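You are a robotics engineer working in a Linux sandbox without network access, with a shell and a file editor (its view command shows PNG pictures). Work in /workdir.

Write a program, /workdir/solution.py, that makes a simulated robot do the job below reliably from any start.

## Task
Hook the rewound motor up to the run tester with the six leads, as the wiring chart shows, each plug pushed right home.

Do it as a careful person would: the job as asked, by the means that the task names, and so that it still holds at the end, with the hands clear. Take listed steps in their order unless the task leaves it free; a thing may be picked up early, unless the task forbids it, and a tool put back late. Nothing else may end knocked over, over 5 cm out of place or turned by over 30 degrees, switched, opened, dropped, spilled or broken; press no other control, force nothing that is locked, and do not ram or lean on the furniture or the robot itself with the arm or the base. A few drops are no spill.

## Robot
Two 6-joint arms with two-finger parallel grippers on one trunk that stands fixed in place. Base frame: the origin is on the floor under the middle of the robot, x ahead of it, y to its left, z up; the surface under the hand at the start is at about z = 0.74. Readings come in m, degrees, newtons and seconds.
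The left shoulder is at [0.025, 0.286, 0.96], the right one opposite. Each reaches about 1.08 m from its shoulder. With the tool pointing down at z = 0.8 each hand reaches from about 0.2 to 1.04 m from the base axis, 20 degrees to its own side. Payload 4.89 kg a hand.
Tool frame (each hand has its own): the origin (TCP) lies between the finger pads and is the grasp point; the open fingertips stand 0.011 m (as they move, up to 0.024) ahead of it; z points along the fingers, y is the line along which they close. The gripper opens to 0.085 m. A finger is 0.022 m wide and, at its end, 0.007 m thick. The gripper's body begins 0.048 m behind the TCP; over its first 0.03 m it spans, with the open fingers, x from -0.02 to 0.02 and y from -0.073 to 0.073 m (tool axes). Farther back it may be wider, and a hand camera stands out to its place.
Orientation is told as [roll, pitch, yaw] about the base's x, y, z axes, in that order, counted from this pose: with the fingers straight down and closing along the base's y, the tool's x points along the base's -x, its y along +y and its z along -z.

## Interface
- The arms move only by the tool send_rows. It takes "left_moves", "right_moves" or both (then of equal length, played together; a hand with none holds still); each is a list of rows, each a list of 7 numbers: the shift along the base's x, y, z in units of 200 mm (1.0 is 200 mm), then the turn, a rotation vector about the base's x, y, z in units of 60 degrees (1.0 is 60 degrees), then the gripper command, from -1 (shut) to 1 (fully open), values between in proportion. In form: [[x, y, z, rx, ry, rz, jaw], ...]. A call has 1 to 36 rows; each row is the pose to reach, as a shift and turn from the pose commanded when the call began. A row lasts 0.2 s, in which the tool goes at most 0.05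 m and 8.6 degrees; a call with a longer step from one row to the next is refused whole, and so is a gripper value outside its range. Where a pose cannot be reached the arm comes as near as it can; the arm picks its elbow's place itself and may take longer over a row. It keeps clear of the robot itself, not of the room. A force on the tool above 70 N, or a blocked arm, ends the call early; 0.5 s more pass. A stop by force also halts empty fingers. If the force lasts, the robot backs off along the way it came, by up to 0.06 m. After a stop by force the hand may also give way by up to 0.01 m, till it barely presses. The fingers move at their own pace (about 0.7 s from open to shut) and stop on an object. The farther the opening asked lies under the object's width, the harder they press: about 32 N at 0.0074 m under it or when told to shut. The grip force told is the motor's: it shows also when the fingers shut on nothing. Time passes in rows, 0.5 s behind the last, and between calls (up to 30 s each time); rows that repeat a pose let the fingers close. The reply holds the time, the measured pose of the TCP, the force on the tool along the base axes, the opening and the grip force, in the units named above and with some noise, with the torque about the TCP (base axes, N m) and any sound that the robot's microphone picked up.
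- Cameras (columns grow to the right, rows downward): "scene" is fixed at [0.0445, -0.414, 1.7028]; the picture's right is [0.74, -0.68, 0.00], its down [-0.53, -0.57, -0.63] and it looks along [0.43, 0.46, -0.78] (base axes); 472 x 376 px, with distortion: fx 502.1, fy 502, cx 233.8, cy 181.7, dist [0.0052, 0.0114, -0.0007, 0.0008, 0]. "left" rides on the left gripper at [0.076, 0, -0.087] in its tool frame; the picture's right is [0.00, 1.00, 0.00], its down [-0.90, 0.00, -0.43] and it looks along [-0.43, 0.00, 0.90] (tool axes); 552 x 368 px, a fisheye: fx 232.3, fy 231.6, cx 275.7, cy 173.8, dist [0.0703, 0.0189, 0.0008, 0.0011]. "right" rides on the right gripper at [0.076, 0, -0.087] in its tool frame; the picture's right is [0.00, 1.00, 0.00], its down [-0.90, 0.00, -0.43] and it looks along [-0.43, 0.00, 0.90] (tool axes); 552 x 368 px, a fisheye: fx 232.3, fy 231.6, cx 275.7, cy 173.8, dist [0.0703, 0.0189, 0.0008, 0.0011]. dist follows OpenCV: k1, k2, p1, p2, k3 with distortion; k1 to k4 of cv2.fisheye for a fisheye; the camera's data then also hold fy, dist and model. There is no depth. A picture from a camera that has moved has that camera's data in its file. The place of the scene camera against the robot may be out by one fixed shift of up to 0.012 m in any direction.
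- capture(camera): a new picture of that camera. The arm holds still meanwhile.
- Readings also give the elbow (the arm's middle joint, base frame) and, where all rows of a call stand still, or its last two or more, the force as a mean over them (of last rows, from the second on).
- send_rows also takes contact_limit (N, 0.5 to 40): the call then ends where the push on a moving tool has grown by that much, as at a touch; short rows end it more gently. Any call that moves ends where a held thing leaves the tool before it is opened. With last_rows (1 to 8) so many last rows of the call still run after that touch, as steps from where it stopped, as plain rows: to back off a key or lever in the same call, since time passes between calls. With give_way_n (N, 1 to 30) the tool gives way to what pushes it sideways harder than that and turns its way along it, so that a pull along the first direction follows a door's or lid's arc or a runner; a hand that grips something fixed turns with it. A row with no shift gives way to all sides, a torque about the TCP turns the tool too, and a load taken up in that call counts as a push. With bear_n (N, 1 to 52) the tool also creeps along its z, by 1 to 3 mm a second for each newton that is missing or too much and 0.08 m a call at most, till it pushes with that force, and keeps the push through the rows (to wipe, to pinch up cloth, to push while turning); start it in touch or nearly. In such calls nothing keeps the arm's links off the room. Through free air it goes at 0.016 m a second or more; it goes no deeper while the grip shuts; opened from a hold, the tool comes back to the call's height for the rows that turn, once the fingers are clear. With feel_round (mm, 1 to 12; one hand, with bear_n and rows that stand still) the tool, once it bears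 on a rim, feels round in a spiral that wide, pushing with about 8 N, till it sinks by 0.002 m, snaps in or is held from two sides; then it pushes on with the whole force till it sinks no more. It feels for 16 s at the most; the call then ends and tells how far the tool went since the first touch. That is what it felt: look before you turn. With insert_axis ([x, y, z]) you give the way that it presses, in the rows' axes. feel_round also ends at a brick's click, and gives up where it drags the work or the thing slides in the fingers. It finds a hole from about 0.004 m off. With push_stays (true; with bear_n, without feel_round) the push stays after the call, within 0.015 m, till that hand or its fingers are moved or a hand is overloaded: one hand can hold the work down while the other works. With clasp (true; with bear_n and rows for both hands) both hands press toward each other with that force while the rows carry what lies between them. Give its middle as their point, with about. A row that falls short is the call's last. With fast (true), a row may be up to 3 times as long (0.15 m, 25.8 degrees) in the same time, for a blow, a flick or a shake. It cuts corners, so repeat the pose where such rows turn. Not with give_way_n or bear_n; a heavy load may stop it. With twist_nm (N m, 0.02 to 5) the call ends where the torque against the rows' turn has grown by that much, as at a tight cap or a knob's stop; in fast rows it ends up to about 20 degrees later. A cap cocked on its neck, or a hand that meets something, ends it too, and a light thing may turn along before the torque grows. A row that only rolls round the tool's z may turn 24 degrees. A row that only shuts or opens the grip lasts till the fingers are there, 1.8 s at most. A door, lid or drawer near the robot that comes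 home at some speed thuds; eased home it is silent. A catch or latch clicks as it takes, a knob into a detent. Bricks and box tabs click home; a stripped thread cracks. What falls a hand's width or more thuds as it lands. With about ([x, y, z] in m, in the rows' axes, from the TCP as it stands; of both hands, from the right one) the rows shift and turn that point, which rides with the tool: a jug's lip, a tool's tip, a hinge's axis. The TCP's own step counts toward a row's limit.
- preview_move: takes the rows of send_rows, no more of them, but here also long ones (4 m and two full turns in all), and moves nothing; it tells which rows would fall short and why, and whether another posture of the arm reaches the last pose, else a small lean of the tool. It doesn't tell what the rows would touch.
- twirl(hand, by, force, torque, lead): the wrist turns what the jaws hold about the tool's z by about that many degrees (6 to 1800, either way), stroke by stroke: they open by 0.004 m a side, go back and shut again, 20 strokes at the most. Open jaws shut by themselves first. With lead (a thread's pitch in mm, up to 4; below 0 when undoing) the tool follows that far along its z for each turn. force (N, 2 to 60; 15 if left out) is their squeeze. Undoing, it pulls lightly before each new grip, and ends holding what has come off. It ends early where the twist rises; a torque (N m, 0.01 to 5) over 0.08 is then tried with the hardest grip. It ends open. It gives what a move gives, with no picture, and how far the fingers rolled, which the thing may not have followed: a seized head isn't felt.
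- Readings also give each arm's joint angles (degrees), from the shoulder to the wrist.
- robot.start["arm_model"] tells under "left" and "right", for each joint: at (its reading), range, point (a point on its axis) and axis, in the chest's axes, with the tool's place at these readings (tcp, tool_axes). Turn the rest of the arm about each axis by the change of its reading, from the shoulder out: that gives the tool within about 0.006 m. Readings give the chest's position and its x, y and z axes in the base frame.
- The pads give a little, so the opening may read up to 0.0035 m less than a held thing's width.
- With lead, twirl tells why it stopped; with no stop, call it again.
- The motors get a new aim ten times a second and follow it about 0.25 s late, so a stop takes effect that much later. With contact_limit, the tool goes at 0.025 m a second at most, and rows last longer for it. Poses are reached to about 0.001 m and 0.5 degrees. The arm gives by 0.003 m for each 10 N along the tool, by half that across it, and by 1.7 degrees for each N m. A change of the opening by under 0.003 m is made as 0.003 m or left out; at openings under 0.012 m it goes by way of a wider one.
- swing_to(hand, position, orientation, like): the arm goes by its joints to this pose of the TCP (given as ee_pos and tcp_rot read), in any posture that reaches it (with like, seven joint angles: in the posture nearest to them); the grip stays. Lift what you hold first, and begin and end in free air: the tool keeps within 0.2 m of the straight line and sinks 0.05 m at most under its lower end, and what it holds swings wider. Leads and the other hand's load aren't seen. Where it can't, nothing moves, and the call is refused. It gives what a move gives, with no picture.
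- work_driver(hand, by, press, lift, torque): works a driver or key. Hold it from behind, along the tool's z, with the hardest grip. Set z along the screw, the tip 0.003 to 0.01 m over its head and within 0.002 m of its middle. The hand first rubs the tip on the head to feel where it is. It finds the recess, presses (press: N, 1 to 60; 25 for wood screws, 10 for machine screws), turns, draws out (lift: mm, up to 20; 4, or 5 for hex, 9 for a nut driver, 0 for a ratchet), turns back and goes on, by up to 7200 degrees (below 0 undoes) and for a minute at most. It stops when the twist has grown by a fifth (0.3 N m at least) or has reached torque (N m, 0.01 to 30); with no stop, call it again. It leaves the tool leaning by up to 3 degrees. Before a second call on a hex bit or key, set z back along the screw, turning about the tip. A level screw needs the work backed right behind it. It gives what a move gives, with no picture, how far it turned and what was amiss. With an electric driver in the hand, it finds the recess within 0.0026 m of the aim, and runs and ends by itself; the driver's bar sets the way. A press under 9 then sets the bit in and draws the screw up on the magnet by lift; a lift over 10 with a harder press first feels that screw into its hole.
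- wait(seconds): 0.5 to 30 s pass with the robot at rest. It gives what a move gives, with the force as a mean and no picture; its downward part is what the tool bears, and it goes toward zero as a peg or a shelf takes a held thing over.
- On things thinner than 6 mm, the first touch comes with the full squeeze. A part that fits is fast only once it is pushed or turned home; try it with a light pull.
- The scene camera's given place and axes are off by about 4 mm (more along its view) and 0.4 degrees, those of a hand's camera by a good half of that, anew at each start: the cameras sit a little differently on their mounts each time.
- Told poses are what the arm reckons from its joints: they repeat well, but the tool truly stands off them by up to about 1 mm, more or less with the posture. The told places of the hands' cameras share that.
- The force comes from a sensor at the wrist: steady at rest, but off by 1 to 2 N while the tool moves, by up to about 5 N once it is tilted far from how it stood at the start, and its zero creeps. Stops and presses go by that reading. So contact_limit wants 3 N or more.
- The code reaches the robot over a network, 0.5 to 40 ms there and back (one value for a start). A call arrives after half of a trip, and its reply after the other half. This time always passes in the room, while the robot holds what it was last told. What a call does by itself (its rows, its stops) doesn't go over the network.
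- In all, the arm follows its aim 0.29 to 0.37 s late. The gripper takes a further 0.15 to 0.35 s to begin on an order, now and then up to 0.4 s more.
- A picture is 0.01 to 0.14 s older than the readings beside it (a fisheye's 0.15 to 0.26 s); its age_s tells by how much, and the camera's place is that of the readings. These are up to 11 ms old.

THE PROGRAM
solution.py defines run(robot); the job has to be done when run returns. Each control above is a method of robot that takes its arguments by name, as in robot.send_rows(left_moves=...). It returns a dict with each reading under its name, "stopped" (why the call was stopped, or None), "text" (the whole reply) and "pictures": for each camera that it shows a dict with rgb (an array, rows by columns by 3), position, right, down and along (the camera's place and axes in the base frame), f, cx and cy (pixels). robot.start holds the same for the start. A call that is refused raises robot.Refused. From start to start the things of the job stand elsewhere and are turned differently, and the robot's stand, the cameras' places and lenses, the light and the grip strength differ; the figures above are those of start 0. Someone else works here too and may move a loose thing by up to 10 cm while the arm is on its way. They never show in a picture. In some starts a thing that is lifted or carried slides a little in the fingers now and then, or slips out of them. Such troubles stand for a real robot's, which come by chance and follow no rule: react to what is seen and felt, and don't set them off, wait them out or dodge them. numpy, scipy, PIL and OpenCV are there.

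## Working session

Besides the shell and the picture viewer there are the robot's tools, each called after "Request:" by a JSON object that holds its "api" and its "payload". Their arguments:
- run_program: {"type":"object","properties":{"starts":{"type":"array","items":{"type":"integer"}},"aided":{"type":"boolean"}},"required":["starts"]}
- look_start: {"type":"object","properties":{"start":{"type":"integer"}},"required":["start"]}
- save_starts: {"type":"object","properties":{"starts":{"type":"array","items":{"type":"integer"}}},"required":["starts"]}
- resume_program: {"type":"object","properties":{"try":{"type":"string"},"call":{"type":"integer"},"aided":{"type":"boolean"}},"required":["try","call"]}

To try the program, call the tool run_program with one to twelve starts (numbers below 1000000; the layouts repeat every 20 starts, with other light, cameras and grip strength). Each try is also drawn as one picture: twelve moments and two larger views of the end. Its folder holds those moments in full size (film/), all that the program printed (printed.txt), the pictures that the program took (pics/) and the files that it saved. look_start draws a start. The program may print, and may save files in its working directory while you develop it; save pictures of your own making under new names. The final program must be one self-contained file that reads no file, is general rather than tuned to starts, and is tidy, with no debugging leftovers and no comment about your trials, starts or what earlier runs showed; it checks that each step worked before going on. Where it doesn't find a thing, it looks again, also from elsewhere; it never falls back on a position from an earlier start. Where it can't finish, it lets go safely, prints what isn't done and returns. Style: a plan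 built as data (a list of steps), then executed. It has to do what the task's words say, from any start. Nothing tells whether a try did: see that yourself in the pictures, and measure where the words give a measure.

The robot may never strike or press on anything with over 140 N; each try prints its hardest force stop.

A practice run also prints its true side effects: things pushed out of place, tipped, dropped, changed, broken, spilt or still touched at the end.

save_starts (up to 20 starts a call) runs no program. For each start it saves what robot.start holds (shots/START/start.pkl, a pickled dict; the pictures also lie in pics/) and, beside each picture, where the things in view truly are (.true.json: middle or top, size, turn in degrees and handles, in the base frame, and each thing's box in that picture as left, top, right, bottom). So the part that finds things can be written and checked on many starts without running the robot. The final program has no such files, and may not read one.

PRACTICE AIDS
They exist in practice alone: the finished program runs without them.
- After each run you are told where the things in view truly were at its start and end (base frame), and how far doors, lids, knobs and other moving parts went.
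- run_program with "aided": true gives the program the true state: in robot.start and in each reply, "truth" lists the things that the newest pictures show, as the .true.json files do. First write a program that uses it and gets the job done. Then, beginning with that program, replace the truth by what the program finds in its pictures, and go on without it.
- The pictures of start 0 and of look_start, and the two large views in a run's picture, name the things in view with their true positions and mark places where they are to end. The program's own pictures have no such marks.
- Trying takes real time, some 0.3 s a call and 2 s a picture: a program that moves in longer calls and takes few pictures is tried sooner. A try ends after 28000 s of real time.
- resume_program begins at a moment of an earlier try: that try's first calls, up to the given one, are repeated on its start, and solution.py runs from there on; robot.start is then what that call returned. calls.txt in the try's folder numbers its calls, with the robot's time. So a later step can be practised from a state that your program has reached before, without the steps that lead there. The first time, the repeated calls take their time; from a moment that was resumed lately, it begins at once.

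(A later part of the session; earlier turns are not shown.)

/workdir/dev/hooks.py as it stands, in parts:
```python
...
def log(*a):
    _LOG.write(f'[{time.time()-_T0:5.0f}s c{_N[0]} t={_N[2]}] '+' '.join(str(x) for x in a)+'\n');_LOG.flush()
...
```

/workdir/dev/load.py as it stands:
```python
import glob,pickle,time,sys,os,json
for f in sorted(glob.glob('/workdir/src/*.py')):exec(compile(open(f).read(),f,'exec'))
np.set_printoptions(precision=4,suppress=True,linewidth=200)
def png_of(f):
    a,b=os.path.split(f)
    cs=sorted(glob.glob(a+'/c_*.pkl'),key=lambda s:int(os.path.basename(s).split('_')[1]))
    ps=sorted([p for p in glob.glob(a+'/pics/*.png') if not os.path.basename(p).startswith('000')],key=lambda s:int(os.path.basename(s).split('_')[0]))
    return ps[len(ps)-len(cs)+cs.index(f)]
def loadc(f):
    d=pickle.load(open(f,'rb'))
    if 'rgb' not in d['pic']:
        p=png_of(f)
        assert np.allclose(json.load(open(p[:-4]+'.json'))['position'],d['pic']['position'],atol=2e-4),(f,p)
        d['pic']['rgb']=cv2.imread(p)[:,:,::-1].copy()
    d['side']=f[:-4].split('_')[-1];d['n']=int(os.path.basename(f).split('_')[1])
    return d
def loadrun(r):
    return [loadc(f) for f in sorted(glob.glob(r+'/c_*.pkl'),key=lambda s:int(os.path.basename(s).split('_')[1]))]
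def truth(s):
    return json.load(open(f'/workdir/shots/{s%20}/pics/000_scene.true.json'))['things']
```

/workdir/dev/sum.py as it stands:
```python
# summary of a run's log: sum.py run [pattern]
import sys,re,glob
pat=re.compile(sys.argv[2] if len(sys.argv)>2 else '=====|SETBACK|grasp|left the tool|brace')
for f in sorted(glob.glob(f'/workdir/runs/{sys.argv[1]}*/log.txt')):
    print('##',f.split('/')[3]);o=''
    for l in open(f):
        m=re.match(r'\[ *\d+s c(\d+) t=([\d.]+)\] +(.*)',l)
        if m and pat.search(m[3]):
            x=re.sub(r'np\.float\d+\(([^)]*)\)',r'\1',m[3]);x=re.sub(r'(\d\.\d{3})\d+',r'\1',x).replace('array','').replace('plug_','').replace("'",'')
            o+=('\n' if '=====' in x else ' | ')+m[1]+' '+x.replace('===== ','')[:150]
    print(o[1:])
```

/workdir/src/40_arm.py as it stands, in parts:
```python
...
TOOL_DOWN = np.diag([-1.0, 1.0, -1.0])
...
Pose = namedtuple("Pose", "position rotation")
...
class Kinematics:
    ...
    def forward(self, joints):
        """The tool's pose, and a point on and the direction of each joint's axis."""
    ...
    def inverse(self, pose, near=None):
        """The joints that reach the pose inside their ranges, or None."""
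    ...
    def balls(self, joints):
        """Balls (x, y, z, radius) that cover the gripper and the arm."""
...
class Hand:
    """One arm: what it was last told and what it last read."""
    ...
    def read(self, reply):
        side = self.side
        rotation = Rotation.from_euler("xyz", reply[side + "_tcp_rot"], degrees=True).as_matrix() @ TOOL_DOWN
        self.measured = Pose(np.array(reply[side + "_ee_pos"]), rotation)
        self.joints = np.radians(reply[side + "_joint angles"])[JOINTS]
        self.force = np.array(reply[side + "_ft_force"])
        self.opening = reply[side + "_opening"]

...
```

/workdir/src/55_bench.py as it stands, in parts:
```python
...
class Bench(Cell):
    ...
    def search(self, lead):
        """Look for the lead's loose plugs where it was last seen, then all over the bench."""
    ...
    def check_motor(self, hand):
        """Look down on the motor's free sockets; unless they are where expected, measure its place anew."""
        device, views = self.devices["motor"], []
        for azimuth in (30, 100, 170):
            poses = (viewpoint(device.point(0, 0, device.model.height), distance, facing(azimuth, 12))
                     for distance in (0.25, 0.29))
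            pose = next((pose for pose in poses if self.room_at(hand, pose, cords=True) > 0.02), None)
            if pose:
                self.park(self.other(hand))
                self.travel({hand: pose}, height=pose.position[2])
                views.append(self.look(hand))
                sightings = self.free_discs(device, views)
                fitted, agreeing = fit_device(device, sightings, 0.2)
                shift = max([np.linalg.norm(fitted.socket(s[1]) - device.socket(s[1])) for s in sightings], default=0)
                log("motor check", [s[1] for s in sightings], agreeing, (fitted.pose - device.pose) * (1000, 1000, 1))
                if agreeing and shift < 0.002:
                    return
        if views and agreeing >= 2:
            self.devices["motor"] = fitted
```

Request:
{"api": "run_program", "payload": {"starts": [20,22,29,33]}}

```text
start 20: the program ran to its end; ended at 1186 s after 724 calls; force stops 0; side effects: none; picture: runs/015_start20/film.png
truly, at the start (base frame, m): red lead middle [0.455, -0.227, 0.743]; red plug middle [0.393, -0.089, 0.746], turned 16.0 degrees; red plug middle [0.431, -0.077, 0.746], turned -165.0 degrees; yellow lead middle [0.382, 0.259, 0.743]; yellow plug middle [0.337, 0.119, 0.746], turned 34.0 degrees; yellow plug middle [0.316, 0.122, 0.746], turned 164.0 degrees; blue lead middle [0.61, -0.378, 0.742]; blue plug middle [0.46, -0.392, 0.746], turned -93.0 degrees; blue plug middle [0.461, -0.352, 0.746], turned 89.0 degrees; green lead middle [0.406, 0.149, 0.743]; green plug middle [0.455, 0.005, 0.746], turned 10.0 degrees; green plug middle [0.416, 0.001, 0.746], turned 9.0 degrees; white lead middle [0.399, -0.128, 0.742]; white plug middle [0.322, 0.002, 0.746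], turned -157.0 degrees; white plug middle [0.358, 0.018, 0.746], turned 25.0 degrees; white lead middle [0.478, 0.408, 0.742]
truly, at the end (base frame, m): red lead middle [0.435, 0.146, 0.8]; red plug middle [0.527, 0.232, 0.902], turned 153.0 degrees; red plug middle [0.492, 0.001, 0.792], turned 102.0 degrees; yellow lead middle [0.436, 0.096, 0.825]; yellow plug middle [0.524, 0.19, 0.902], turned 113.0 degrees; yellow plug middle [0.501, -0.034, 0.792], turned 102.0 degrees; blue lead middle [0.51, 0.039, 0.816]; blue plug middle [0.509, -0.069, 0.792], turned 101.0 degrees; blue plug middle [0.521, 0.148, 0.903], turned -26.0 degrees; green lead middle [0.527, 0.048, 0.874]; green plug middle [0.573, 0.229, 0.902], turned 9.0 degrees; green plug middle [0.516, -0.104, 0.792], turned -78.0 degrees; white lead middle [0.327, -0.214, 0.743]; white plug middle [0.436, -0.282, 0.746], turned 9.0 degrees; white plug middle [0.376, -0.352, 0.746], turned -22.0 degrees; white lead middle [0.541, -0.021, 0.865]
Not done: plug_tester first white: no plug of the lead can be taken
Not done: plug_motor first white: its other end is not in the tester
10 plugged

start 22: the program ran to its end; ended at 912 s after 583 calls; force stops 0; side effects: none; picture: runs/015_start22/film.png
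truly, at the start (base frame, m): red lead middle [0.52, -0.223, 0.742]; red plug middle [0.509, -0.072, 0.746], turned 176.0 degrees; red plug middle [0.549, -0.075, 0.746], turned -2.0 degrees; yellow lead middle [0.449, 0.16, 0.742]; yellow plug middle [0.463, 0.01, 0.746], turned -2.0 degrees; yellow plug middle [0.422, 0.01, 0.746], turned -5.0 degrees; blue lead middle [0.718, -0.419, 0.742]; blue plug middle [0.591, -0.502, 0.746], turned -65.0 degrees; blue plug middle [0.574, -0.466, 0.746], turned 116.0 degrees; green lead middle [0.498, 0.213, 0.743]; green plug middle [0.535, 0.061, 0.746], turned -171.0 degrees; green plug middle [0.496, 0.069, 0.746], turned -175.0 degrees; white lead middle [0.366, -0.254, 0.727]; white plug middle [0.392, -0.107, 0.746], turned -22.0 degrees; white plug middle [0.43, -0.122, 0.746], turned -22.0 degrees; white lead middle [0.74, 0.282, 0.742]
truly, at the end (base frame, m): red lead middle [0.596, -0.013, 0.853]; red plug middle [0.571, -0.106, 0.792], turned 102.0 degrees; red plug middle [0.625, 0.129, 0.902], turned -1.0 degrees; yellow lead middle [0.606, -0.038, 0.833]; yellow plug middle [0.578, -0.142, 0.792], turned 102.0 degrees; yellow plug middle [0.623, 0.088, 0.903], turned -38.0 degrees; blue lead middle [0.603, -0.064, 0.821]; blue plug middle [0.586, -0.177, 0.792], turned 102.0 degrees; blue plug middle [0.62, 0.045, 0.902], turned -38.0 degrees; green lead middle [0.619, -0.061, 0.88]; green plug middle [0.671, 0.127, 0.902], turned -19.0 degrees; green plug middle [0.593, -0.212, 0.792], turned -78.0 degrees; white lead middle [0.623, -0.093, 0.873]; white plug middle [0.669, 0.085, 0.902], turned 41.0 degrees; white plug middle [0.601, -0.247, 0.792], turned -78.0 degrees; white lead middle [0.586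, -0.112, 0.847]
12 plugged

start 29: the program ran to its end; ended at 694 s after 437 calls; force stops 0; side effects: test lead2 b on the floor; picture: runs/015_start29/film.png
truly, at the start (base frame, m): red lead middle [0.39, -0.232, 0.742]; red plug middle [0.417, -0.084, 0.746], turned 162.0 degrees; red plug middle [0.455, -0.096, 0.746], turned -17.0 degrees; yellow lead middle [0.264, 0.22, 0.73]; yellow plug middle [0.342, 0.095, 0.746], turned 27.0 degrees; yellow plug middle [0.305, 0.076, 0.746], turned 27.0 degrees; blue lead middle [0.616, -0.359, 0.742]; blue plug middle [0.466, -0.342, 0.746], turned -104.0 degrees; blue plug middle [0.476, -0.303, 0.746], turned 77.0 degrees; green lead middle [0.465, 0.154, 0.742]; green plug middle [0.465, 0.003, 0.746], turned -31.0 degrees; green plug middle [0.431, 0.023, 0.746], turned 150.0 degrees; white lead middle [0.281, -0.243, 0.74]; white plug middle [0.312, -0.095, 0.746], turned -20.0 degrees; white plug middle [0.35, -0.108, 0.746], turned -20.0 degrees; white lead middle [0.531, 0.388, 0.742]
truly, at the end (base frame, m): red lead middle [0.473, 0.142, 0.816]; red plug middle [0.491, 0.012, 0.792], turned 91.0 degrees; red plug middle [0.522, 0.216, 0.903], turned -114.0 degrees; blue lead middle [0.472, 0.066, 0.816]; blue plug middle [0.493, -0.06, 0.792], turned 90.0 degrees; blue plug middle [0.533, 0.133, 0.902], turned -1.0 degrees; green lead middle [0.466, 0.155, 0.742]; green plug middle [0.465, 0.003, 0.746], turned -31.0 degrees; green plug middle [0.435, 0.024, 0.746], turned 150.0 degrees; white lead middle [0.275, -0.247, 0.732]; white plug middle [0.287, -0.104, 0.746], turned -26.0 degrees; white plug middle [0.345, -0.107, 0.746], turned -22.0 degrees; white lead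 middle [0.505, 0.002, 0.841]; white plug middle [0.498, -0.168, 0.792], turned -88.0 degrees; white plug middle [0.578, 0.139, 0.902], turned -7.0 degrees
Not done: plug_tester yellow: the right hand did not arrive
Not done: plug_motor yellow: its other end is not in the tester
Not done: plug_tester green: no plug of the lead can be taken
Not done: plug_motor green: its other end is not in the tester
Not done: plug_tester first white: the left hand did not arrive
Not done: plug_motor first white: its other end is not in the tester
6 plugged

start 33: the program ran to its end; ended at 883 s after 571 calls; force stops 0; side effects: none; picture: runs/015_start33/film.png
truly, at the start (base frame, m): red lead middle [0.493, -0.173, 0.742]; red plug middle [0.448, -0.037, 0.746], turned -155.0 degrees; red plug middle [0.484, -0.02, 0.746], turned 26.0 degrees; yellow lead middle [0.298, 0.256, 0.742]; yellow plug middle [0.357, 0.117, 0.746], turned 15.0 degrees; yellow plug middle [0.318, 0.106, 0.746], turned -164.0 degrees; blue lead middle [0.672, -0.379, 0.742]; blue plug middle [0.522, -0.358, 0.746], turned -106.0 degrees; blue plug middle [0.533, -0.32, 0.746], turned 75.0 degrees; green lead middle [0.418, 0.199, 0.742]; green plug middle [0.466, 0.056, 0.746], turned 11.0 degrees; green plug middle [0.427, 0.048, 0.746], turned -168.0 degrees; white lead middle [0.305, -0.229, 0.742]; white plug middle [0.309, -0.078, 0.746], turned 171.0 degrees; white plug middle [0.348, -0.084, 0.746], turned -8.0 degrees; white lead middle [0.644, 0.518, 0.742]
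truly, at the end (base frame, m): red lead middle [0.493, 0.148, 0.816]; red plug middle [0.538, 0.001, 0.792], turned 81.0 degrees; red plug middle [0.545, 0.198, 0.902], turned 0.0 degrees; yellow lead middle [0.484, 0.106, 0.818]; yellow plug middle [0.533, -0.034, 0.792], turned 70.0 degrees; yellow plug middle [0.546, 0.156, 0.902], turned -15.0 degrees; blue lead middle [0.478, 0.072, 0.811]; blue plug middle [0.528, -0.07, 0.792], turned 81.0 degrees; blue plug middle [0.546, 0.114, 0.902], turned -4.0 degrees; green lead middle [0.548, 0.048, 0.867]; green plug middle [0.591, 0.199, 0.902], turned 13.0 degrees; green plug middle [0.522, -0.106, 0.792], turned -93.0 degrees; white lead middle [0.547, 0.011, 0.865]; white plug middle [0.592, 0.157, 0.902], turned 20.0 degrees; white plug middle [0.517, -0.141, 0.792], turned 81.0 degrees; white lead middle [0.53, -0.015, 0.849]
12 plugged
```

```bash
cd /workdir; python dev/sum.py 015 '=====|SETBACK|left the tool' | cut -c1-420
```

```text
## 015_start20
0 survey
27 tester red
79 motor red
120 tester yellow | 127 SETBACK (yellow,) the fingers did not get the plug
128 tester yellow | 135 SETBACK (yellow,) the fingers did not get the plug
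136 tester yellow
198 motor yellow
241 tester blue
284 motor blue
320 tester green | 350 SETBACK (green,) the plug did not go home
358 tester green
395 motor green
439 tester first white | 477 SETBACK (first white,) the plug did not go home
485 tester first white | 517 SETBACK (first white,) the plug did not go home
525 tester first white | 582 SETBACK (first white,) the plug did not go home
590 tester first white | 622 SETBACK (first white,) the plug did not go home
630 tester first white | 633 SETBACK (first white,) no plug of the lead can be taken
634 motor first white | 634 SETBACK (first white,) its other end is not in the tester
635 motor first white | 635 SETBACK (first white,) its other end is not in the tester
636 motor first white | 636 SETBACK (first white,) its other end is not in the tester
637 motor first white | 637 SETBACK (first white,) its other end is not in the tester
638 motor first white | 638 SETBACK (first white,) its other end is not in the tester
639 tester second white
675 motor second white
722 withdraw
## 015_start22
0 survey
25 tester red
75 motor red
120 tester yellow
165 motor yellow
198 tester blue | 207 send R3 p=[0.609, -0.491, 0.804] r=[-0.1, 37.0, 25.1] F=[-1.0, 0.1, 0.2] o=0.0  [stopped in row 3 (right hand): the held thing left the tool; the comm | 207 SETBACK (blue,) the plug slipped out of the fingers
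210 tester blue
254 motor blue
298 tester green
347 motor green
385 tester first white
421 motor first white
466 tester second white
538 motor second white
581 withdraw
## 015_start29
0 survey
30 tester red
82 motor red
114 tester yellow | 117 SETBACK (yellow,) the right hand did not arrive
118 tester yellow | 121 SETBACK (yellow,) the right hand did not arrive
122 tester yellow | 129 SETBACK (yellow,) the fingers did not get the plug
130 tester yellow | 133 SETBACK (yellow,) the right hand did not arrive
134 tester yellow | 137 SETBACK (yellow,) the right hand did not arrive
138 motor yellow | 138 SETBACK (yellow,) its other end is not in the tester
139 motor yellow | 139 SETBACK (yellow,) its other end is not in the tester
140 motor yellow | 140 SETBACK (yellow,) its other end is not in the tester
141 motor yellow | 141 SETBACK (yellow,) its other end is not in the tester
142 motor yellow | 142 SETBACK (yellow,) its other end is not in the tester
143 tester blue
183 motor blue
225 tester green | 232 SETBACK (green,) the fingers did not get the plug
233 tester green | 240 SETBACK (green,) the fingers did not get the plug
241 tester green | 243 SETBACK (green,) no plug of the lead can be taken
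244 tester green | 244 SETBACK (green,) no plug of the lead can be taken
245 tester green | 247 SETBACK (green,) no plug of the lead can be taken
248 motor green | 248 SETBACK (green,) its other end is not in the tester
249 motor green | 249 SETBACK (green,) its other end is not in the tester
250 motor green | 250 SETBACK (green,) its other end is not in the tester
251 motor green | 251 SETBACK (green,) its other end is not in the tester
252 motor green | 252 SETBACK (green,) its other end is not in the tester
253 tester first white | 258 SETBACK (first white,) the left hand did not arrive
259 tester first white | 262 SETBACK (first white,) the left hand did not arrive
263 tester first white | 266 SETBACK (first white,) the left hand did not arrive
267 tester first white | 270 SETBACK (first white,) the left hand did not arrive
271 tester first white | 274 SETBACK (first white,) the left hand did not arrive
275 motor first white | 275 SETBACK (first white,) its other end is not in the tester
276 motor first white | 276 SETBACK (first white,) its other end is not in the tester
277 motor first white | 277 SETBACK (first white,) its other end is not in the tester
278 motor first white | 278 SETBACK (first white,) its other end is not in the tester
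279 motor first white | 279 SETBACK (first white,) its other end is not in the tester
280 tester second white | 337 SETBACK (second white,) the plug did not go home
345 tester second white
390 motor second white
435 withdraw
## 015_start33
0 survey
30 tester red
81 motor red
123 tester yellow
168 motor yellow
211 tester blue
250 motor blue
293 tester green
337 motor green
374 tester first white
425 motor first white
458 tester second white
525 motor second white
569 withdraw
```

View /workdir/runs/015_start22/film.png

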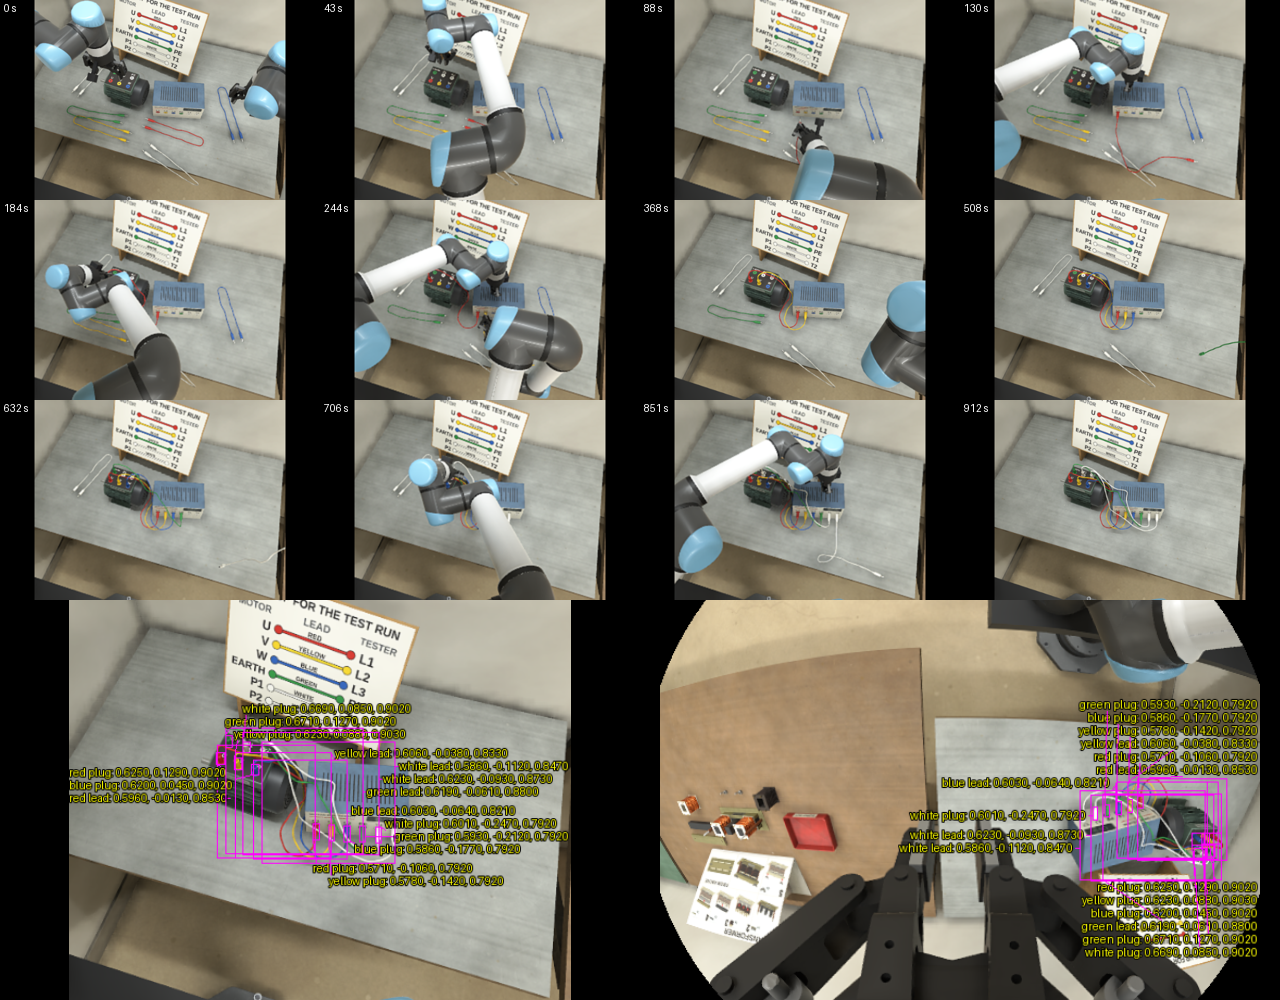

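```bash
cd /workdir; cat dev/lg.py dev/pm.py | head -50; python dev/lg.py 015_start29 112 137 | cut -c1-260; grep -m1 mounts -A1 runs/015_start29/log.txt | cut -c1-900
```

```text
# compact log view: lg.py run from to
import sys,re
a,b=int(sys.argv[2]),int(sys.argv[3]);prev=None
for l in open(f'/workdir/runs/{sys.argv[1]}/log.txt'):
    m=re.match(r'\[ *\d+s c(\d+) t=([\d.]+)\] +(.*)',l)
    if not m or not a<=int(m[1])<=b:continue
    x=m[3]
    x=re.sub(r'np\.float\d+\(([^)]*)\)',r'\1',x);x=re.sub(r'; the commanded pose[^"\']*','',x)
    x=x.replace('the force on the tool changed by as much as was asked','LIMIT').replace('stopped in row','row').replace('contact_limit','cl').replace('array','').replace(', ',' ').replace('send ','')
    x=re.sub(r'(\d\.\d{4})\d+',r'\1',x);x=re.sub(r' \((left|right) hand\)','',x)
    if x!=prev:print(m[1],x[:230])
    prev=x
# montage of program pictures: pm.py cols scale [crop=x0,y0,x1,y1] run:n,n,n ...
exec(open('/workdir/dev/load.py').read())
cols=int(sys.argv[1]);sc=float(sys.argv[2]);ims=[];crop=None
for a in sys.argv[3:]:
    if a.startswith('crop='):crop=[int(v) for v in a[5:].split(',')];continue
    r,ns=a.split(':')
    for n in ns.split(','):
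        f=glob.glob(f'/workdir/runs/{r}/c_{int(n):03d}_*.pkl')[0];im=loadc(f)['pic']['rgb'][:,:,::-1]
        c=np.zeros((376,552,3),np.uint8);c[:im.shape[0],:im.shape[1]]=im
        if crop:c=c[crop[1]:crop[3],crop[0]:crop[2]]
        c=cv2.resize(c,None,fx=sc,fy=sc,interpolation=cv2.INTER_CUBIC)
        cv2.putText(c,r[4:].replace('start','s')+' c'+n,(5,16),0,.5,(255,0,255),2);ims.append(c)
while len(ims)%cols: ims.append(ims[0]*0)
cv2.imwrite('/workdir/tmp/m.png',np.vstack([np.hstack(ims[i:i+cols]) for i in range(0,len(ims),cols)]))
112 R1 p=[0.5042 0.2193 0.9231] r=[0.1 -38.1 -8.9] F=[-0.5 -0.4 0.0] o=0.0204  
113 R5 p=[0.4643 0.2189 0.9833] r=[0.2 -38.1 -8.9] F=[-0.3 -0.3 -0.7] o=0.0204  
114 cap right
114 ===== plug_tester yellow
114 first cost 0.3 0.0
115 R19 p=[0.3159 0.148 0.876] r=[-0.2 12.0 116.4] F=[-0.2 0.6 0.7] o=0.0204  
116 cap right
116 shown yellow [(([0.341 0.097]) -63 0.97) (([0.3045 0.0784]) -64 0.96)]
116 grasp right 0.3 [0.341 0.097] -63 tilt 45 spin 10 skew 0 (0.0 0)
117 R9 p=[0.3342 0.1102 0.8542] r=[0.1 44.9 116.7] F=[-1.3 0.5 0.7] o=0.0204  ['right hand out of reach approached as far as the arm can: row 8 (row 8: the arm would meet the other arm; short by 0.03 m and 0.0 degrees)']
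117 SETBACK ('yellow',) the right hand did not arrive
118 cap scene
118 ===== plug_tester yellow
118 first cost 0.3 0.0
119 R9 p=[0.3155 0.1463 0.8754] r=[0.0 12.1 116.9] F=[0.0 -0.4 0.6] o=0.0204  
120 cap right
120 shown yellow [(([0.3408 0.0975]) -63 0.97) (([0.3045 0.0784]) -64 0.96)]
120 grasp right 0.3 [0.3408 0.0975] -63 tilt 45 spin 10 skew 0 (0.0 0)
121 R9 p=[0.3342 0.1112 0.8581] r=[-0.3 45.1 116.9] F=[-1.0 1.1 0.8] o=0.0204  ['right hand out of reach approached as far as the arm can: row 8 (row 8: the arm would meet the other arm; short by 0.034 m and 0.0 degrees)']
121 SETBACK ('yellow',) the right hand did not arrive
122 cap scene
122 ===== plug_tester yellow
122 first cost 0.3 0.0
123 R11 p=[0.2792 0.1281 0.8757] r=[0.0 11.8 116.4] F=[-0.1 0.2 0.5] o=0.0204  
124 cap right
124 shown yellow [(([0.3408 0.0974]) -62 0.98) (([0.3045 0.0784]) -64 0.97)]
124 grasp right 0.06 [0.3045 0.0784] -64 tilt 35 spin 0 skew 0 (0.0 0)
125 R8 p=[0.3002 0.0874 0.825] r=[0.3 35.1 116.5] F=[-0.7 0.2 0.7] o=0.0204  
126 R4 p=[0.3002 0.0878 0.8084] r=[0.2 35.0 116.5] F=[-1.2 0.3 1.1] o=0.0204  ['right hand out of reach approached as far as the arm can: row 2 (row 2: the arm would meet the other arm; short by 0.012 m and 0.0 degrees)']
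127 R17 p=[0.3002 0.0878 0.8084] r=[0.2 35.0 116.5] F=[-1.1 0.3 1.3] o=0.0204 {'cl': 4} ['right hand out of reach approached as far as the arm can: row 2 (row 2: the arm would meet the other arm; short by 0.006 m and 0.0 degrees)']
127 touch 42.8
128 R1 p=[0.3002 0.0878 0.8084] r=[0.2 35.0 116.5] F=[-1.2 0.3 1.3] o=0.0204  
129 R5 p=[0.3004 0.0877 0.8684] r=[0.2 35.0 116.5] F=[-0.4 0.2 0.3] o=0.0204  
129 SETBACK ('yellow',) the fingers did not get the plug
130 cap scene
130 ===== plug_tester yellow
130 first cost 0.3 0.0
131 R8 p=[0.3142 0.1471 0.8757] r=[-0.1 12.1 117.6] F=[0.3 0.3 1.1] o=0.0204  
132 cap right
132 shown yellow [(([0.341  0.0974]) -63 0.97) (([0.3045 0.0789]) -64 0.96)]
132 grasp right 0.3 [0.341  0.0974] -63 tilt 45 spin 10 skew 0 (0.0 0)
133 R9 p=[0.3345 0.1103 0.855] r=[0.1 45.0 116.9] F=[-1.4 1.0 0.9] o=0.0204  ['right hand out of reach approached as far as the arm can: row 8 (row 8: the arm would meet the other arm; short by 0.031 m and 0.0 degrees)']
133 SETBACK ('yellow',) the right hand did not arrive
134 cap scene
134 ===== plug_tester yellow
134 first cost 0.3 0.0
135 R9 p=[0.3162 0.1477 0.8758] r=[-0.1 11.9 117.1] F=[-0.1 0.1 0.6] o=0.0204  
136 cap right
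136 shown yellow [(([0.341  0.0977]) -63 0.97) (([0.3048 0.0787]) -64 0.96)]
136 grasp right 0.3 [0.341  0.0977] -63 tilt 45 spin 10 skew 0 (0.0 0)
137 R9 p=[0.3333 0.1105 0.858] r=[0.1 45.1 116.8] F=[-0.9 0.4 1.2] o=0.0204  ['right hand out of reach approached as far as the arm can: row 8 (row 8: the arm would meet the other arm; short by 0.034 m and 0.0 degrees)']
137 SETBACK ('yellow',) the right hand did not arrive
[   48s c30 t=49.0] mounts {'left': array([ 0.0004,  0.0003, -0.0089, -0.0044, -0.0011, -0.003 ]), 'right': array([-0.0009,  0.0033,  0.0031, -0.0032,  0.0006,  0.0024])} {'motor': array([0.5506, 0.1773, 7.4477]), 'tester': array([ 0.5047, -0.0783,  2.3835])}
[   52s c30 t=49.0] loose {'red': [(array([ 0.4168, -0.0876]), 72, 0.97), (array([ 0.4545, -0.0998]), 73, 0.97)], 'yellow': [(array([0.3045, 0.0782]), -64, 0.95), (array([0.3405, 0.0972]), -64, 0.95)], 'blue': [(array([ 0.4805, -0.305 ]), 166, 0.96), (array([ 0.4713, -0.3437]), 166, 0.96)], 'green': [(array([0.4333, 0.0253]), -120, 0.97), (array([0.4675, 0.005 ]), -121, 0.97)], 'first white': [(array([ 0.3103, -0.1022]), 70, 0.95), (array([ 0.3488, -0.1118]), 70, 0.94)], 'second white': [(array([0.3938, 0.4415]), 166, 0.97), (array([0.3842, 0.4028]), 166, 0.97)]}
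```

```bash
cd /workdir; python dev/ins.py 015 r | cut -c1-170; grep -h "motor check" runs/015*/log.txt | cut -d']' -f2- | sed "s/motor check//; s/'//g" | cut -c1-90
```

```text
## 015_start20
63 tester red     t45 s10 k0 feel  6s ok [10.3  1.6 -1.1] Fmax 22 end 17.1  | recheck L1 L2 L3 PE T1 T2 6 -0.0 0.0 -0.0
108 motor red      t55 s15 k-10 feel 19s NO [  0.7  -0.4 -12.6] Fmax 14 end 17.3  | 
184 tester yellow  t45 s10 k-10 feel  8s ok [13.1  2.4 -5. ] Fmax 18 end 18.7  | recheck L2 L3 PE T1 T2 5 -0.4 -0.4 -0.0
226 motor yellow   t55 s15 k-10 feel  4s ok [  0.3   0.4 -10.8] Fmax 18 end 16.7  | 
273 tester blue    t45 s10 k0 feel  6s ok [10.7  1.6 -1.1] Fmax 13 end 16.7  | recheck L3 PE T1 T2 4 -0.2 -0.0 -0.0
312 motor blue     t55 s15 k-20 feel  4s ok [ 0.1  0.3 -9.9] Fmax 14 end 14.1  | 
348 tester green   t45 s20 k0 feel 18s NO [ 5.1  0.  -5.1]  NOSNAP | recheck PE T1 T2 3 -0.0 0.1 -0.0
388 tester green   t45 s20 k-30 feel  6s ok [10.3  1.4  0. ] Fmax 10 end 13.3  | recheck PE T1 T2 3 -0.2 -0.1 -0.1 
423 motor green    t55 s0 k-10 feel  4s ok [ -0.    0.4 -11.7] Fmax 17 end 17.5  | 
475 tester first w t45 s30 k0 feel 13s NO None  NOSNAP | recheck T1 T2 2 0.0 0.0 0.1
515 tester first w t55 s20 k-10 feel 13s NO None  NOSNAP | recheck T1 T2 2 0.2 0.0 0.2
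580 tester first w t55 s20 k40 feel 13s NO None  NOSNAP | recheck T1 T2 2 -0.0 0.1 -0.0
620 tester first w t55 s20 k-10 feel 13s NO None  NOSNAP | recheck T1 T2 2 -0.1 0.2 -0.0
668 tester second  t28 s60 k-20 feel  5s ok [12.4  0.8  0.9] Fmax 13 end 15.8  | recheck T1 T2 2 -0.1 0.0 -0.0
704 motor second w t55 s0 k-10 feel 18s NO [  1.1   0.5 -12.8] Fmax 23 end 21.4  | 
## 015_start22
62 tester red     t45 s30 k0 feel  7s ok [14.1  1.  -1.6] Fmax 14 end 17.6  | recheck L1 L2 L3 PE T1 5 0.1 -0.0 -0.0
103 motor red      t55 s15 k-20 feel  5s ok [-0.1 -0.4 -8.5] Fmax 27 end 15.1  | 
150 tester yellow  t55 s30 k0 feel  5s ok [12.2  0.6 -0.9] Fmax 24 end 18.1  | recheck L2 L3 PE T1 T2 5 0.3 -0.0 -0.0
194 motor yellow   t55 s15 k0 feel 18s ok [  1.2  -0.5 -16. ] Fmax 1 end 16.0  | 
240 tester blue    t55 s40 k0 feel  5s ok [14.3  0.8  0.2] Fmax 19 end 19.4  | recheck L3 PE T1 T2 4 0.2 0.0 -0.0
283 motor blue     t55 s15 k10 feel  4s ok [ 0.4 -0.3 -9. ] Fmax 19 end 14.8  | 
333 tester green   t55 s-20 k0 feel  5s ok [13.2 -0.4 -0.1] Fmax 17 end 18.7  | recheck PE T1 T2 3 0.2 -0.5 0.1 
377 motor green    t55 s0 k10 feel  4s ok [  0.3  -0.1 -11. ] Fmax 12 end 16.0  | 
413 tester first w t28 s40 k10 feel  5s ok [11.2  0.1  0.4] Fmax 11 end 16.0  | recheck T1 T2 2 0.5 0.3 0.4
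451 motor first wh t55 s0 k0 feel  6s ok [  1.1   0.  -12.1] Fmax 16 end 17.7  | 
523 tester second  t45 s0 k0 feel  4s ok [12.9 -0.4 -1.1] Fmax 20 end 17.0  | recheck T2 1 0.0 0.1 0.1
567 motor second w t55 s0 k-10 feel  4s ok [  0.3   0.  -11.9] Fmax 14 end 16.7  | 
## 015_start29
67 tester red     t45 s10 k20 feel  4s ok [7.4 1.  0.2] Fmax 25 end 14.0  | recheck L1 L2 L3 PE T1 T2 6 0.0 0.0 -0.0
110 motor red      t55 s15 k-10 feel 11s ok [  1.4   0.3 -16.4] Fmax -0 end 16.4  | 
175 tester blue    t45 s10 k0 feel  6s ok [11.   1.4 -1.7] Fmax 12 end 14.6  | recheck L2 L3 PE T1 T2 5 0.0 -0.2 -0.0 
211 motor blue     t55 s15 k-20 feel  4s ok [  0.5  -0.  -10. ] Fmax 15 end 14.7  | 
335 tester second  t35 s10 k-40 feel 18s NO [ 5.9  1.7 -3.9]  NOSNAP | recheck L2 PE T1 T2 4 -0.1 0.3 0.0
375 tester second  t45 s0 k0 feel  8s ok [7.  0.8 2.2] Fmax 18 end 17.5  | recheck L2 PE T1 T2 4 0.3 -0.1 -0.0
419 motor second w t55 s0 k-10 feel  4s ok [  0.3   0.5 -10.1] Fmax 16 end 16.6  | 
## 015_start33
67 tester red     t45 s30 k-20 feel  5s ok [ 5.8  1.  -0.4] Fmax 17 end 11.2  | recheck L1 L2 L3 PE T1 5 -0.2 0.2 -0.0
108 motor red      t55 s15 k-10 feel  4s ok [ -0.7   0.  -11.3] Fmax 16 end 17.4  | 
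153 tester yellow  t45 s10 k0 feel  5s ok [ 9.4  0.7 -1.1] Fmax 24 end 16.0  | recheck L2 L3 PE T1 T2 5 0.0 -0.0 -0.0
196 motor yellow   t55 s15 k-10 feel  4s ok [-0.1  0.2 -9.4] Fmax 18 end 15.3  | 
243 tester blue    t45 s10 k0 feel  5s ok [10.6  1.1  0.4] Fmax 9 end 13.5  | recheck L3 PE T1 T2 4 0.4 -0.2 -0.0
278 motor blue     t55 s15 k-20 feel  4s ok [-0.2  0.1 -8.1] Fmax 18 end 13.0  | 
323 tester green   t45 s10 k0 feel  6s ok [10.1  0.7  2.2] Fmax 18 end 15.9  | recheck PE T1 T2 3 0.1 0.1 -0.0
367 motor green    t55 s0 k-10 feel 12s ok [ -0.7   0.  -13.7] Fmax 12 end 15.7  | 
410 tester first w t45 s10 k30 feel  5s ok [ 5.5  1.2 -1.1] Fmax 21 end 13.1  | recheck T1 T2 2 -0.1 0.2 0.0
453 motor first wh t55 s0 k-10 feel 19s NO [ -0.    0.  -13.8] Fmax 11 end 16.0  | 
511 tester second  t45 s10 k0 feel  5s ok [11.6  0.8  0.3] Fmax 18 end 16.2  | recheck T2 1 0.0 -0.1 0.0
552 motor second w t55 s0 k-10 feel  6s ok [-1.3  0.2 -9. ] Fmax 21 end 15.5  | 
  [U, W, EARTH, P1, P2] 5 [-0.1826 -0.0624  0.0243]
  [W, EARTH, P1, P2] 4 [-0.3666 -0.0195 -0.0498]
  [W, EARTH, P1, P2] 4 [-0.1175 -0.0339 -0.0036]
  [EARTH, P1, P2] 3 [-0.2405 -0.0227 -0.0531]
  [P1, P2] 2 [-0.4451  0.0652 -0.1069]
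  [U, W, EARTH, P1, P2] 5 [-0.6152  0.1796 -0.1721]
  [W, EARTH, P1, P2] 4 [-0.3162  0.3653 -0.06  ]
  [W, EARTH, P1, P2] 4 [-0.2035  0.4184 -0.0817]
  [EARTH, P1, P2] 3 [-0.2791  0.3459  0.0029]
  [P1, P2] 2 [-0.1958  0.3114  0.0886]
  [P2] 1 [-0.1494  0.3227  0.0007]
  [W, EARTH, P1, P2] 4 [-0.2185  0.1057  0.006 ]
  [W, P1, P2] 3 [-0.4167  0.0311 -0.0156]
  [EARTH, P1, P2] 3 [-0.4678 -0.086   0.0374]
  [U, V, W, EARTH, P1, P2] 6 [-0.2706  0.165   0.0872]
  [V, W, EARTH, P1, P2] 5 [-0.5154  0.1288  0.0646]
  [W, EARTH, P1, P2] 4 [-0.4838 -0.0644  0.034 ]
  [EARTH, P1, P2] 3 [-0.4156 -0.1156  0.0253]
  [P1, P2] 2 [-0.4075  0.2323  0.1822]
  [P2] 1 [-0.3548  0.1181 -0.207 ]
```

```bash
cd /workdir; python dev/lg.py 015_start20 120 136 | cut -c1-200 | grep -v "cap\|=====";  python dev/lg.py 015_start20 439 484 | cut -c1-220 | grep -v "R3 "
```

```text
120 first cost 0.44 0.0
121 R15 p=[0.3352 0.1777 0.8759] r=[-0.1 11.7 70.7] F=[-0.8 -0.1 0.7] o=0.0209  
122 shown yellow [(([0.3176 0.1247]) -109 0.97) (([0.3388 0.1215]) -118 0.97)]
122 grasp right 3.93 [0.3388 0.1215] -118 tilt 45 spin 10 skew 0 (0.4351 0.002)
123 R6 p=[0.3443 0.1357 0.8246] r=[-0.1 45.2 62.3] F=[-3.3 -0.6 0.9] o=0.0209  
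124 R4 p=[0.3438 0.1349 0.7801] r=[-0.1 45.1 61.8] F=[-2.6 -0.6 0.7] o=0.0209  
125 R8 p=[0.3442 0.1348 0.7738] r=[-0.1 45.1 61.8] F=[-2.7 -0.3 -0.5] o=0.0209 {'cl': 4} ["row 5: LIMIT's line as far along as the tool go"]
125 touch 9.4
126 R1 p=[0.3443 0.1349 0.7739] r=[-0.1 45.1 61.8] F=[-2.7 -0.7 -0.3] o=0.0209  
127 R5 p=[0.3439 0.1349 0.8341] r=[-0.1 45.1 61.8] F=[-3.3 -1.0 0.2] o=0.0209  
127 SETBACK ('yellow',) the fingers did not get the plug
128 first cost 0.44 0.0
129 R8 p=[0.3357 0.1781 0.8756] r=[0.1 11.8 71.5] F=[-1.2 -0.6 0.2] o=0.0209  
130 shown yellow [(([0.3388 0.1212]) -117 0.97) (([0.3149 0.1252]) -110 0.97)]
130 grasp right 0.96 [0.3149 0.1252] -110 tilt 45 spin 10 skew 0 (0.0653 -0.002)
131 R6 p=[0.3216 0.1382 0.8239] r=[-0.2 45.0 69.8] F=[-3.2 -0.6 0.7] o=0.0209  
132 R4 p=[0.322 0.1384 0.7805] r=[-0.2 45.1 69.3] F=[-3.1 -0.4 0.5] o=0.0209  
133 R8 p=[0.3221 0.1388 0.7686] r=[-0.3 45.1 69.2] F=[-2.9 -0.5 1.9] o=0.0209 {'cl': 4} ["row 6: LIMIT's line as far along as the tool go"]
133 touch 4.2
134 R1 p=[0.3221 0.1387 0.7686] r=[-0.2 45.1 69.3] F=[-2.7 -0.4 1.4] o=0.0209  
135 R5 p=[0.3219 0.1388 0.8285] r=[-0.2 45.0 69.3] F=[-2.7 -0.9 -0.2] o=0.0209  
135 SETBACK ('yellow',) the fingers did not get the plug
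136 first cost 0.58 0.0
439 cap right
439 ===== plug_tester first white
439 first cost 2.92 2.13
440 R14 p=[0.3436 -0.0524 0.8752] r=[-0.2 12.1 -65.9] F=[0.1 0.2 0.5] o=0.0209  
441 cap right
441 shown first white [(([0.3597 0.0137]) 114 0.95) (([ 0.3222 -0.0018]) 112 0.94)]
441 grasp right 2.92 [0.3597 0.0137] 114 tilt 45 spin 30 skew 0 (0.0 0)
442 R6 p=[0.3659 -0.0002 0.8247] r=[0.1 45.1 -65.9] F=[-0.1 0.6 0.2] o=0.0209  
443 R4 p=[0.3658 0.0 0.7802] r=[0.1 45.1 -65.9] F=[0.3 0.3 0.4] o=0.0209  
444 R8 p=[0.366 0.0 0.7648] r=[0.0 45.1 -66.0] F=[-0.3 0.6 1.1] o=0.0209 {'cl': 4} ["row 8: LIMIT's line as far along as the tool go"]
444 touch 0.4
445 R1 p=[0.3658 0.0 0.7658] r=[0.1 45.1 -65.9] F=[-0.3 0.9 0.3] o=0.0209  
446 R1 p=[0.3658 0.0 0.7659] r=[0.1 45.1 -65.9] F=[0.3 1.0 0.5] o=0.012  
447 cap right
447 landing [-0.13  -0.445] 0.008
449 R2 p=[0.3662 0.0005 0.8258] r=[0.1 11.7 -66.1] F=[-0.1 0.9 0.3] o=0.012  
463 R21 p=[0.3975 -0.4328 1.32] r=[-0.3 44.8 132.1] F=[-1.2 0.1 -0.4] o=0.012  
464 cap scene
465 R19 p=[0.4309 -0.226 0.9549] r=[-31.0 39.2 165.2] F=[1.5 0.7 0.4] o=0.012  ["right hand out of reach approached as far as the arm can: row 16 (row 16: the arm would meet the robot's body; short by 0.029 m and 3.0 deg
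466 cap right
466 recheck ['T1' 'T2'] 2 [0.2705 0.3063 0.4065]
467 R7 p=[0.4307 -0.226 0.9548] r=[-30.9 39.2 165.2] F=[1.4 1.0 0.8] o=0.012  ["right hand out of reach approached as far as the arm can: row 1 (row 1: the arm would meet the robot's body; short by 0.023 m and 1.0 degree
467 brace cost 0.0
468 L20 p=[0.5959 -0.0969 0.9436] r=[0.0 -0.3 -60.2] F=[-0.4 0.7 -0.3] o=0.0  
469 L4 p=[0.5969 -0.0962 0.8992] r=[0.4 0.0 -60.1] F=[0.1 0.5 -0.1] o=0.0  
470 L8 p=[0.5968 -0.0962 0.8831] r=[0.4 0.0 -60.1] F=[-0.6 0.3 -0.1] o=0.0 {'cl': 4} ["row 8: LIMIT's line as far along as the tool got"]
470 brace touch -0.4
471 L4 p=[0.5968 -0.0963 0.883] r=[0.5 0.1 -60.1] F=[-7.8 6.4 38.9] o=0.0 {'bear_n': 40 'push_stays': True} 
472 cap right
472 recheck ['T1' 'T2'] 2 [0.0751 0.0896 0.1525]
473 R17 p=[0.4318 -0.2252 0.9526] r=[-30.9 39.2 165.2] F=[1.4 1.1 0.9] o=0.012  ["right hand out of reach approached as far as the arm can: row 1 (row 1: the arm would meet the robot's body; short by 0.009 m and 0.0 degr
474 cap right
475 R2 p=[0.5097 -0.2071 0.9522] r=[-30.9 39.2 165.2] F=[0.7 1.6 0.9] o=0.012 {'bear_n': 10 'feel_round': 5} 
476 cap right
477 R5 p=[0.48 -0.2136 0.9526] r=[-30.9 39.2 165.2] F=[1.5 1.5 0.5] o=0.012  
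477 SETBACK ('first white',) the plug did not go home
478 cap scene
479 L5 p=[0.5966 -0.096 0.9223] r=[0.2 0.2 -60.0] F=[-0.3 0.0 -1.1] o=0.0  
480 R21 p=[0.4426 -0.2 0.8928] r=[-35.1 38.4 165.5] F=[1.4 0.8 -0.3] o=0.012  ["right hand out of reach approached as far as the arm can: row 9 (row 9: the arm would meet the robot's body; short by 0.015 m and 1.0 degree
481 R11 p=[0.4262 -0.2311 0.7805] r=[0.2 45.0 120.0] F=[-2.0 -0.7 0.7] o=0.012  
482 R8 p=[0.4267 -0.2312 0.7659] r=[0.2 45.0 120.0] F=[-1.6 -0.3 1.3] o=0.012 {'cl': 4} ["row 8: LIMIT's line as far along as the tool go"]
483 R1 p=[0.4265 -0.231 0.7669] r=[0.2 45.0 120.0] F=[-1.8 0.1 1.1] o=0.012  
484 R1 p=[0.4265 -0.231 0.7669] r=[0.2 45.0 120.0] F=[-1.6 0.5 1.2] o=0.0209  
```

```bash
cd /workdir; ls runs/015_start20/c_3[2-5]* runs/015_start20/c_4[4-7]* | xargs -n1 basename | tr '\n' ' '
```

```text
c_320_right.pkl c_322_right.pkl c_328_right.pkl c_337_scene.pkl c_339_right.pkl c_345_right.pkl c_347_right.pkl c_349_right.pkl c_351_scene.pkl c_441_right.pkl c_447_right.pkl c_464_scene.pkl c_466_right.pkl c_472_right.pkl c_474_right.pkl c_476_right.pkl c_478_scene.pkl 
```

```bash
cd /workdir; cat > tmp/sc.py <<'EOF'
exec(open('/workdir/dev/load.py').read())
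import re
class R:pass
seen=set()
for f in sorted(glob.glob('/workdir/runs/01[2-9]*/log.txt')):
    n=int(f.split('start')[1].split('/')[0]);r=R();r.start=pickle.load(open(f'/workdir/shots/{n%20}/start.pkl','rb'))
    H={s:Hand(r,s) for s in('left','right')};P={}
    for l in open(f):
        for m in re.finditer(r'([LR])\d+ p=(\[.*?\]) r=(\[.*?\])',l):
            P['left' if m[1]=='L' else 'right']=Pose(np.array(eval(m[2])),Rotation.from_euler('xyz',eval(m[3]),degrees=True).as_matrix()@TOOL_DOWN)
        m=re.search(r'(left|right) hand out of reach.*?row \d+: ([^;]*);',l)
        if m:
            s=m[1];o='left' if s=='right' else 'right';key=(n,s,tuple(P[s].position.round(1)))
            if key in seen:continue
            seen.add(key)
            q=H[s].arm.inverse(P[s]);qo=H[o].arm.inverse(P[o])
            if q is None or qo is None:print(n,s,m[2],'noik');continue
            b=H[s].arm.balls(q);bo=H[o].arm.balls(qo)
            d=np.linalg.norm(b[:,None,:3]-bo[:,:3],axis=2)-b[:,None,3]-bo[:,3];i,k=np.unravel_index(d.argmin(),d.shape)
            print(n,l.split()[2],s,m[2][14:],P[s].position,np.degrees(q).round(),'other gap %.3f'%d.min(),i,k,b[i].round(2),bo[k].round(2),np.degrees(qo).round())
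            if 'body' in m[2]:print(H[s].arm.forward(q)[1].round(3).tolist())
print(H['right'].arm.points,H['right'].arm.axes,np.degrees(H['right'].arm.limits),np.degrees(H['right'].arm.home))
EOF
python tmp/sc.py; python dev/pm.py 3 1 015_start20:122,130,322 015_start29:118,227,235
```

```text
Traceback (most recent call last):
  File "/workdir/tmp/sc.py", line 16, in <module>
    q=H[s].arm.inverse(P[s]);qo=H[o].arm.inverse(P[o])
                                                 ~^^^
KeyError: 'left'
```

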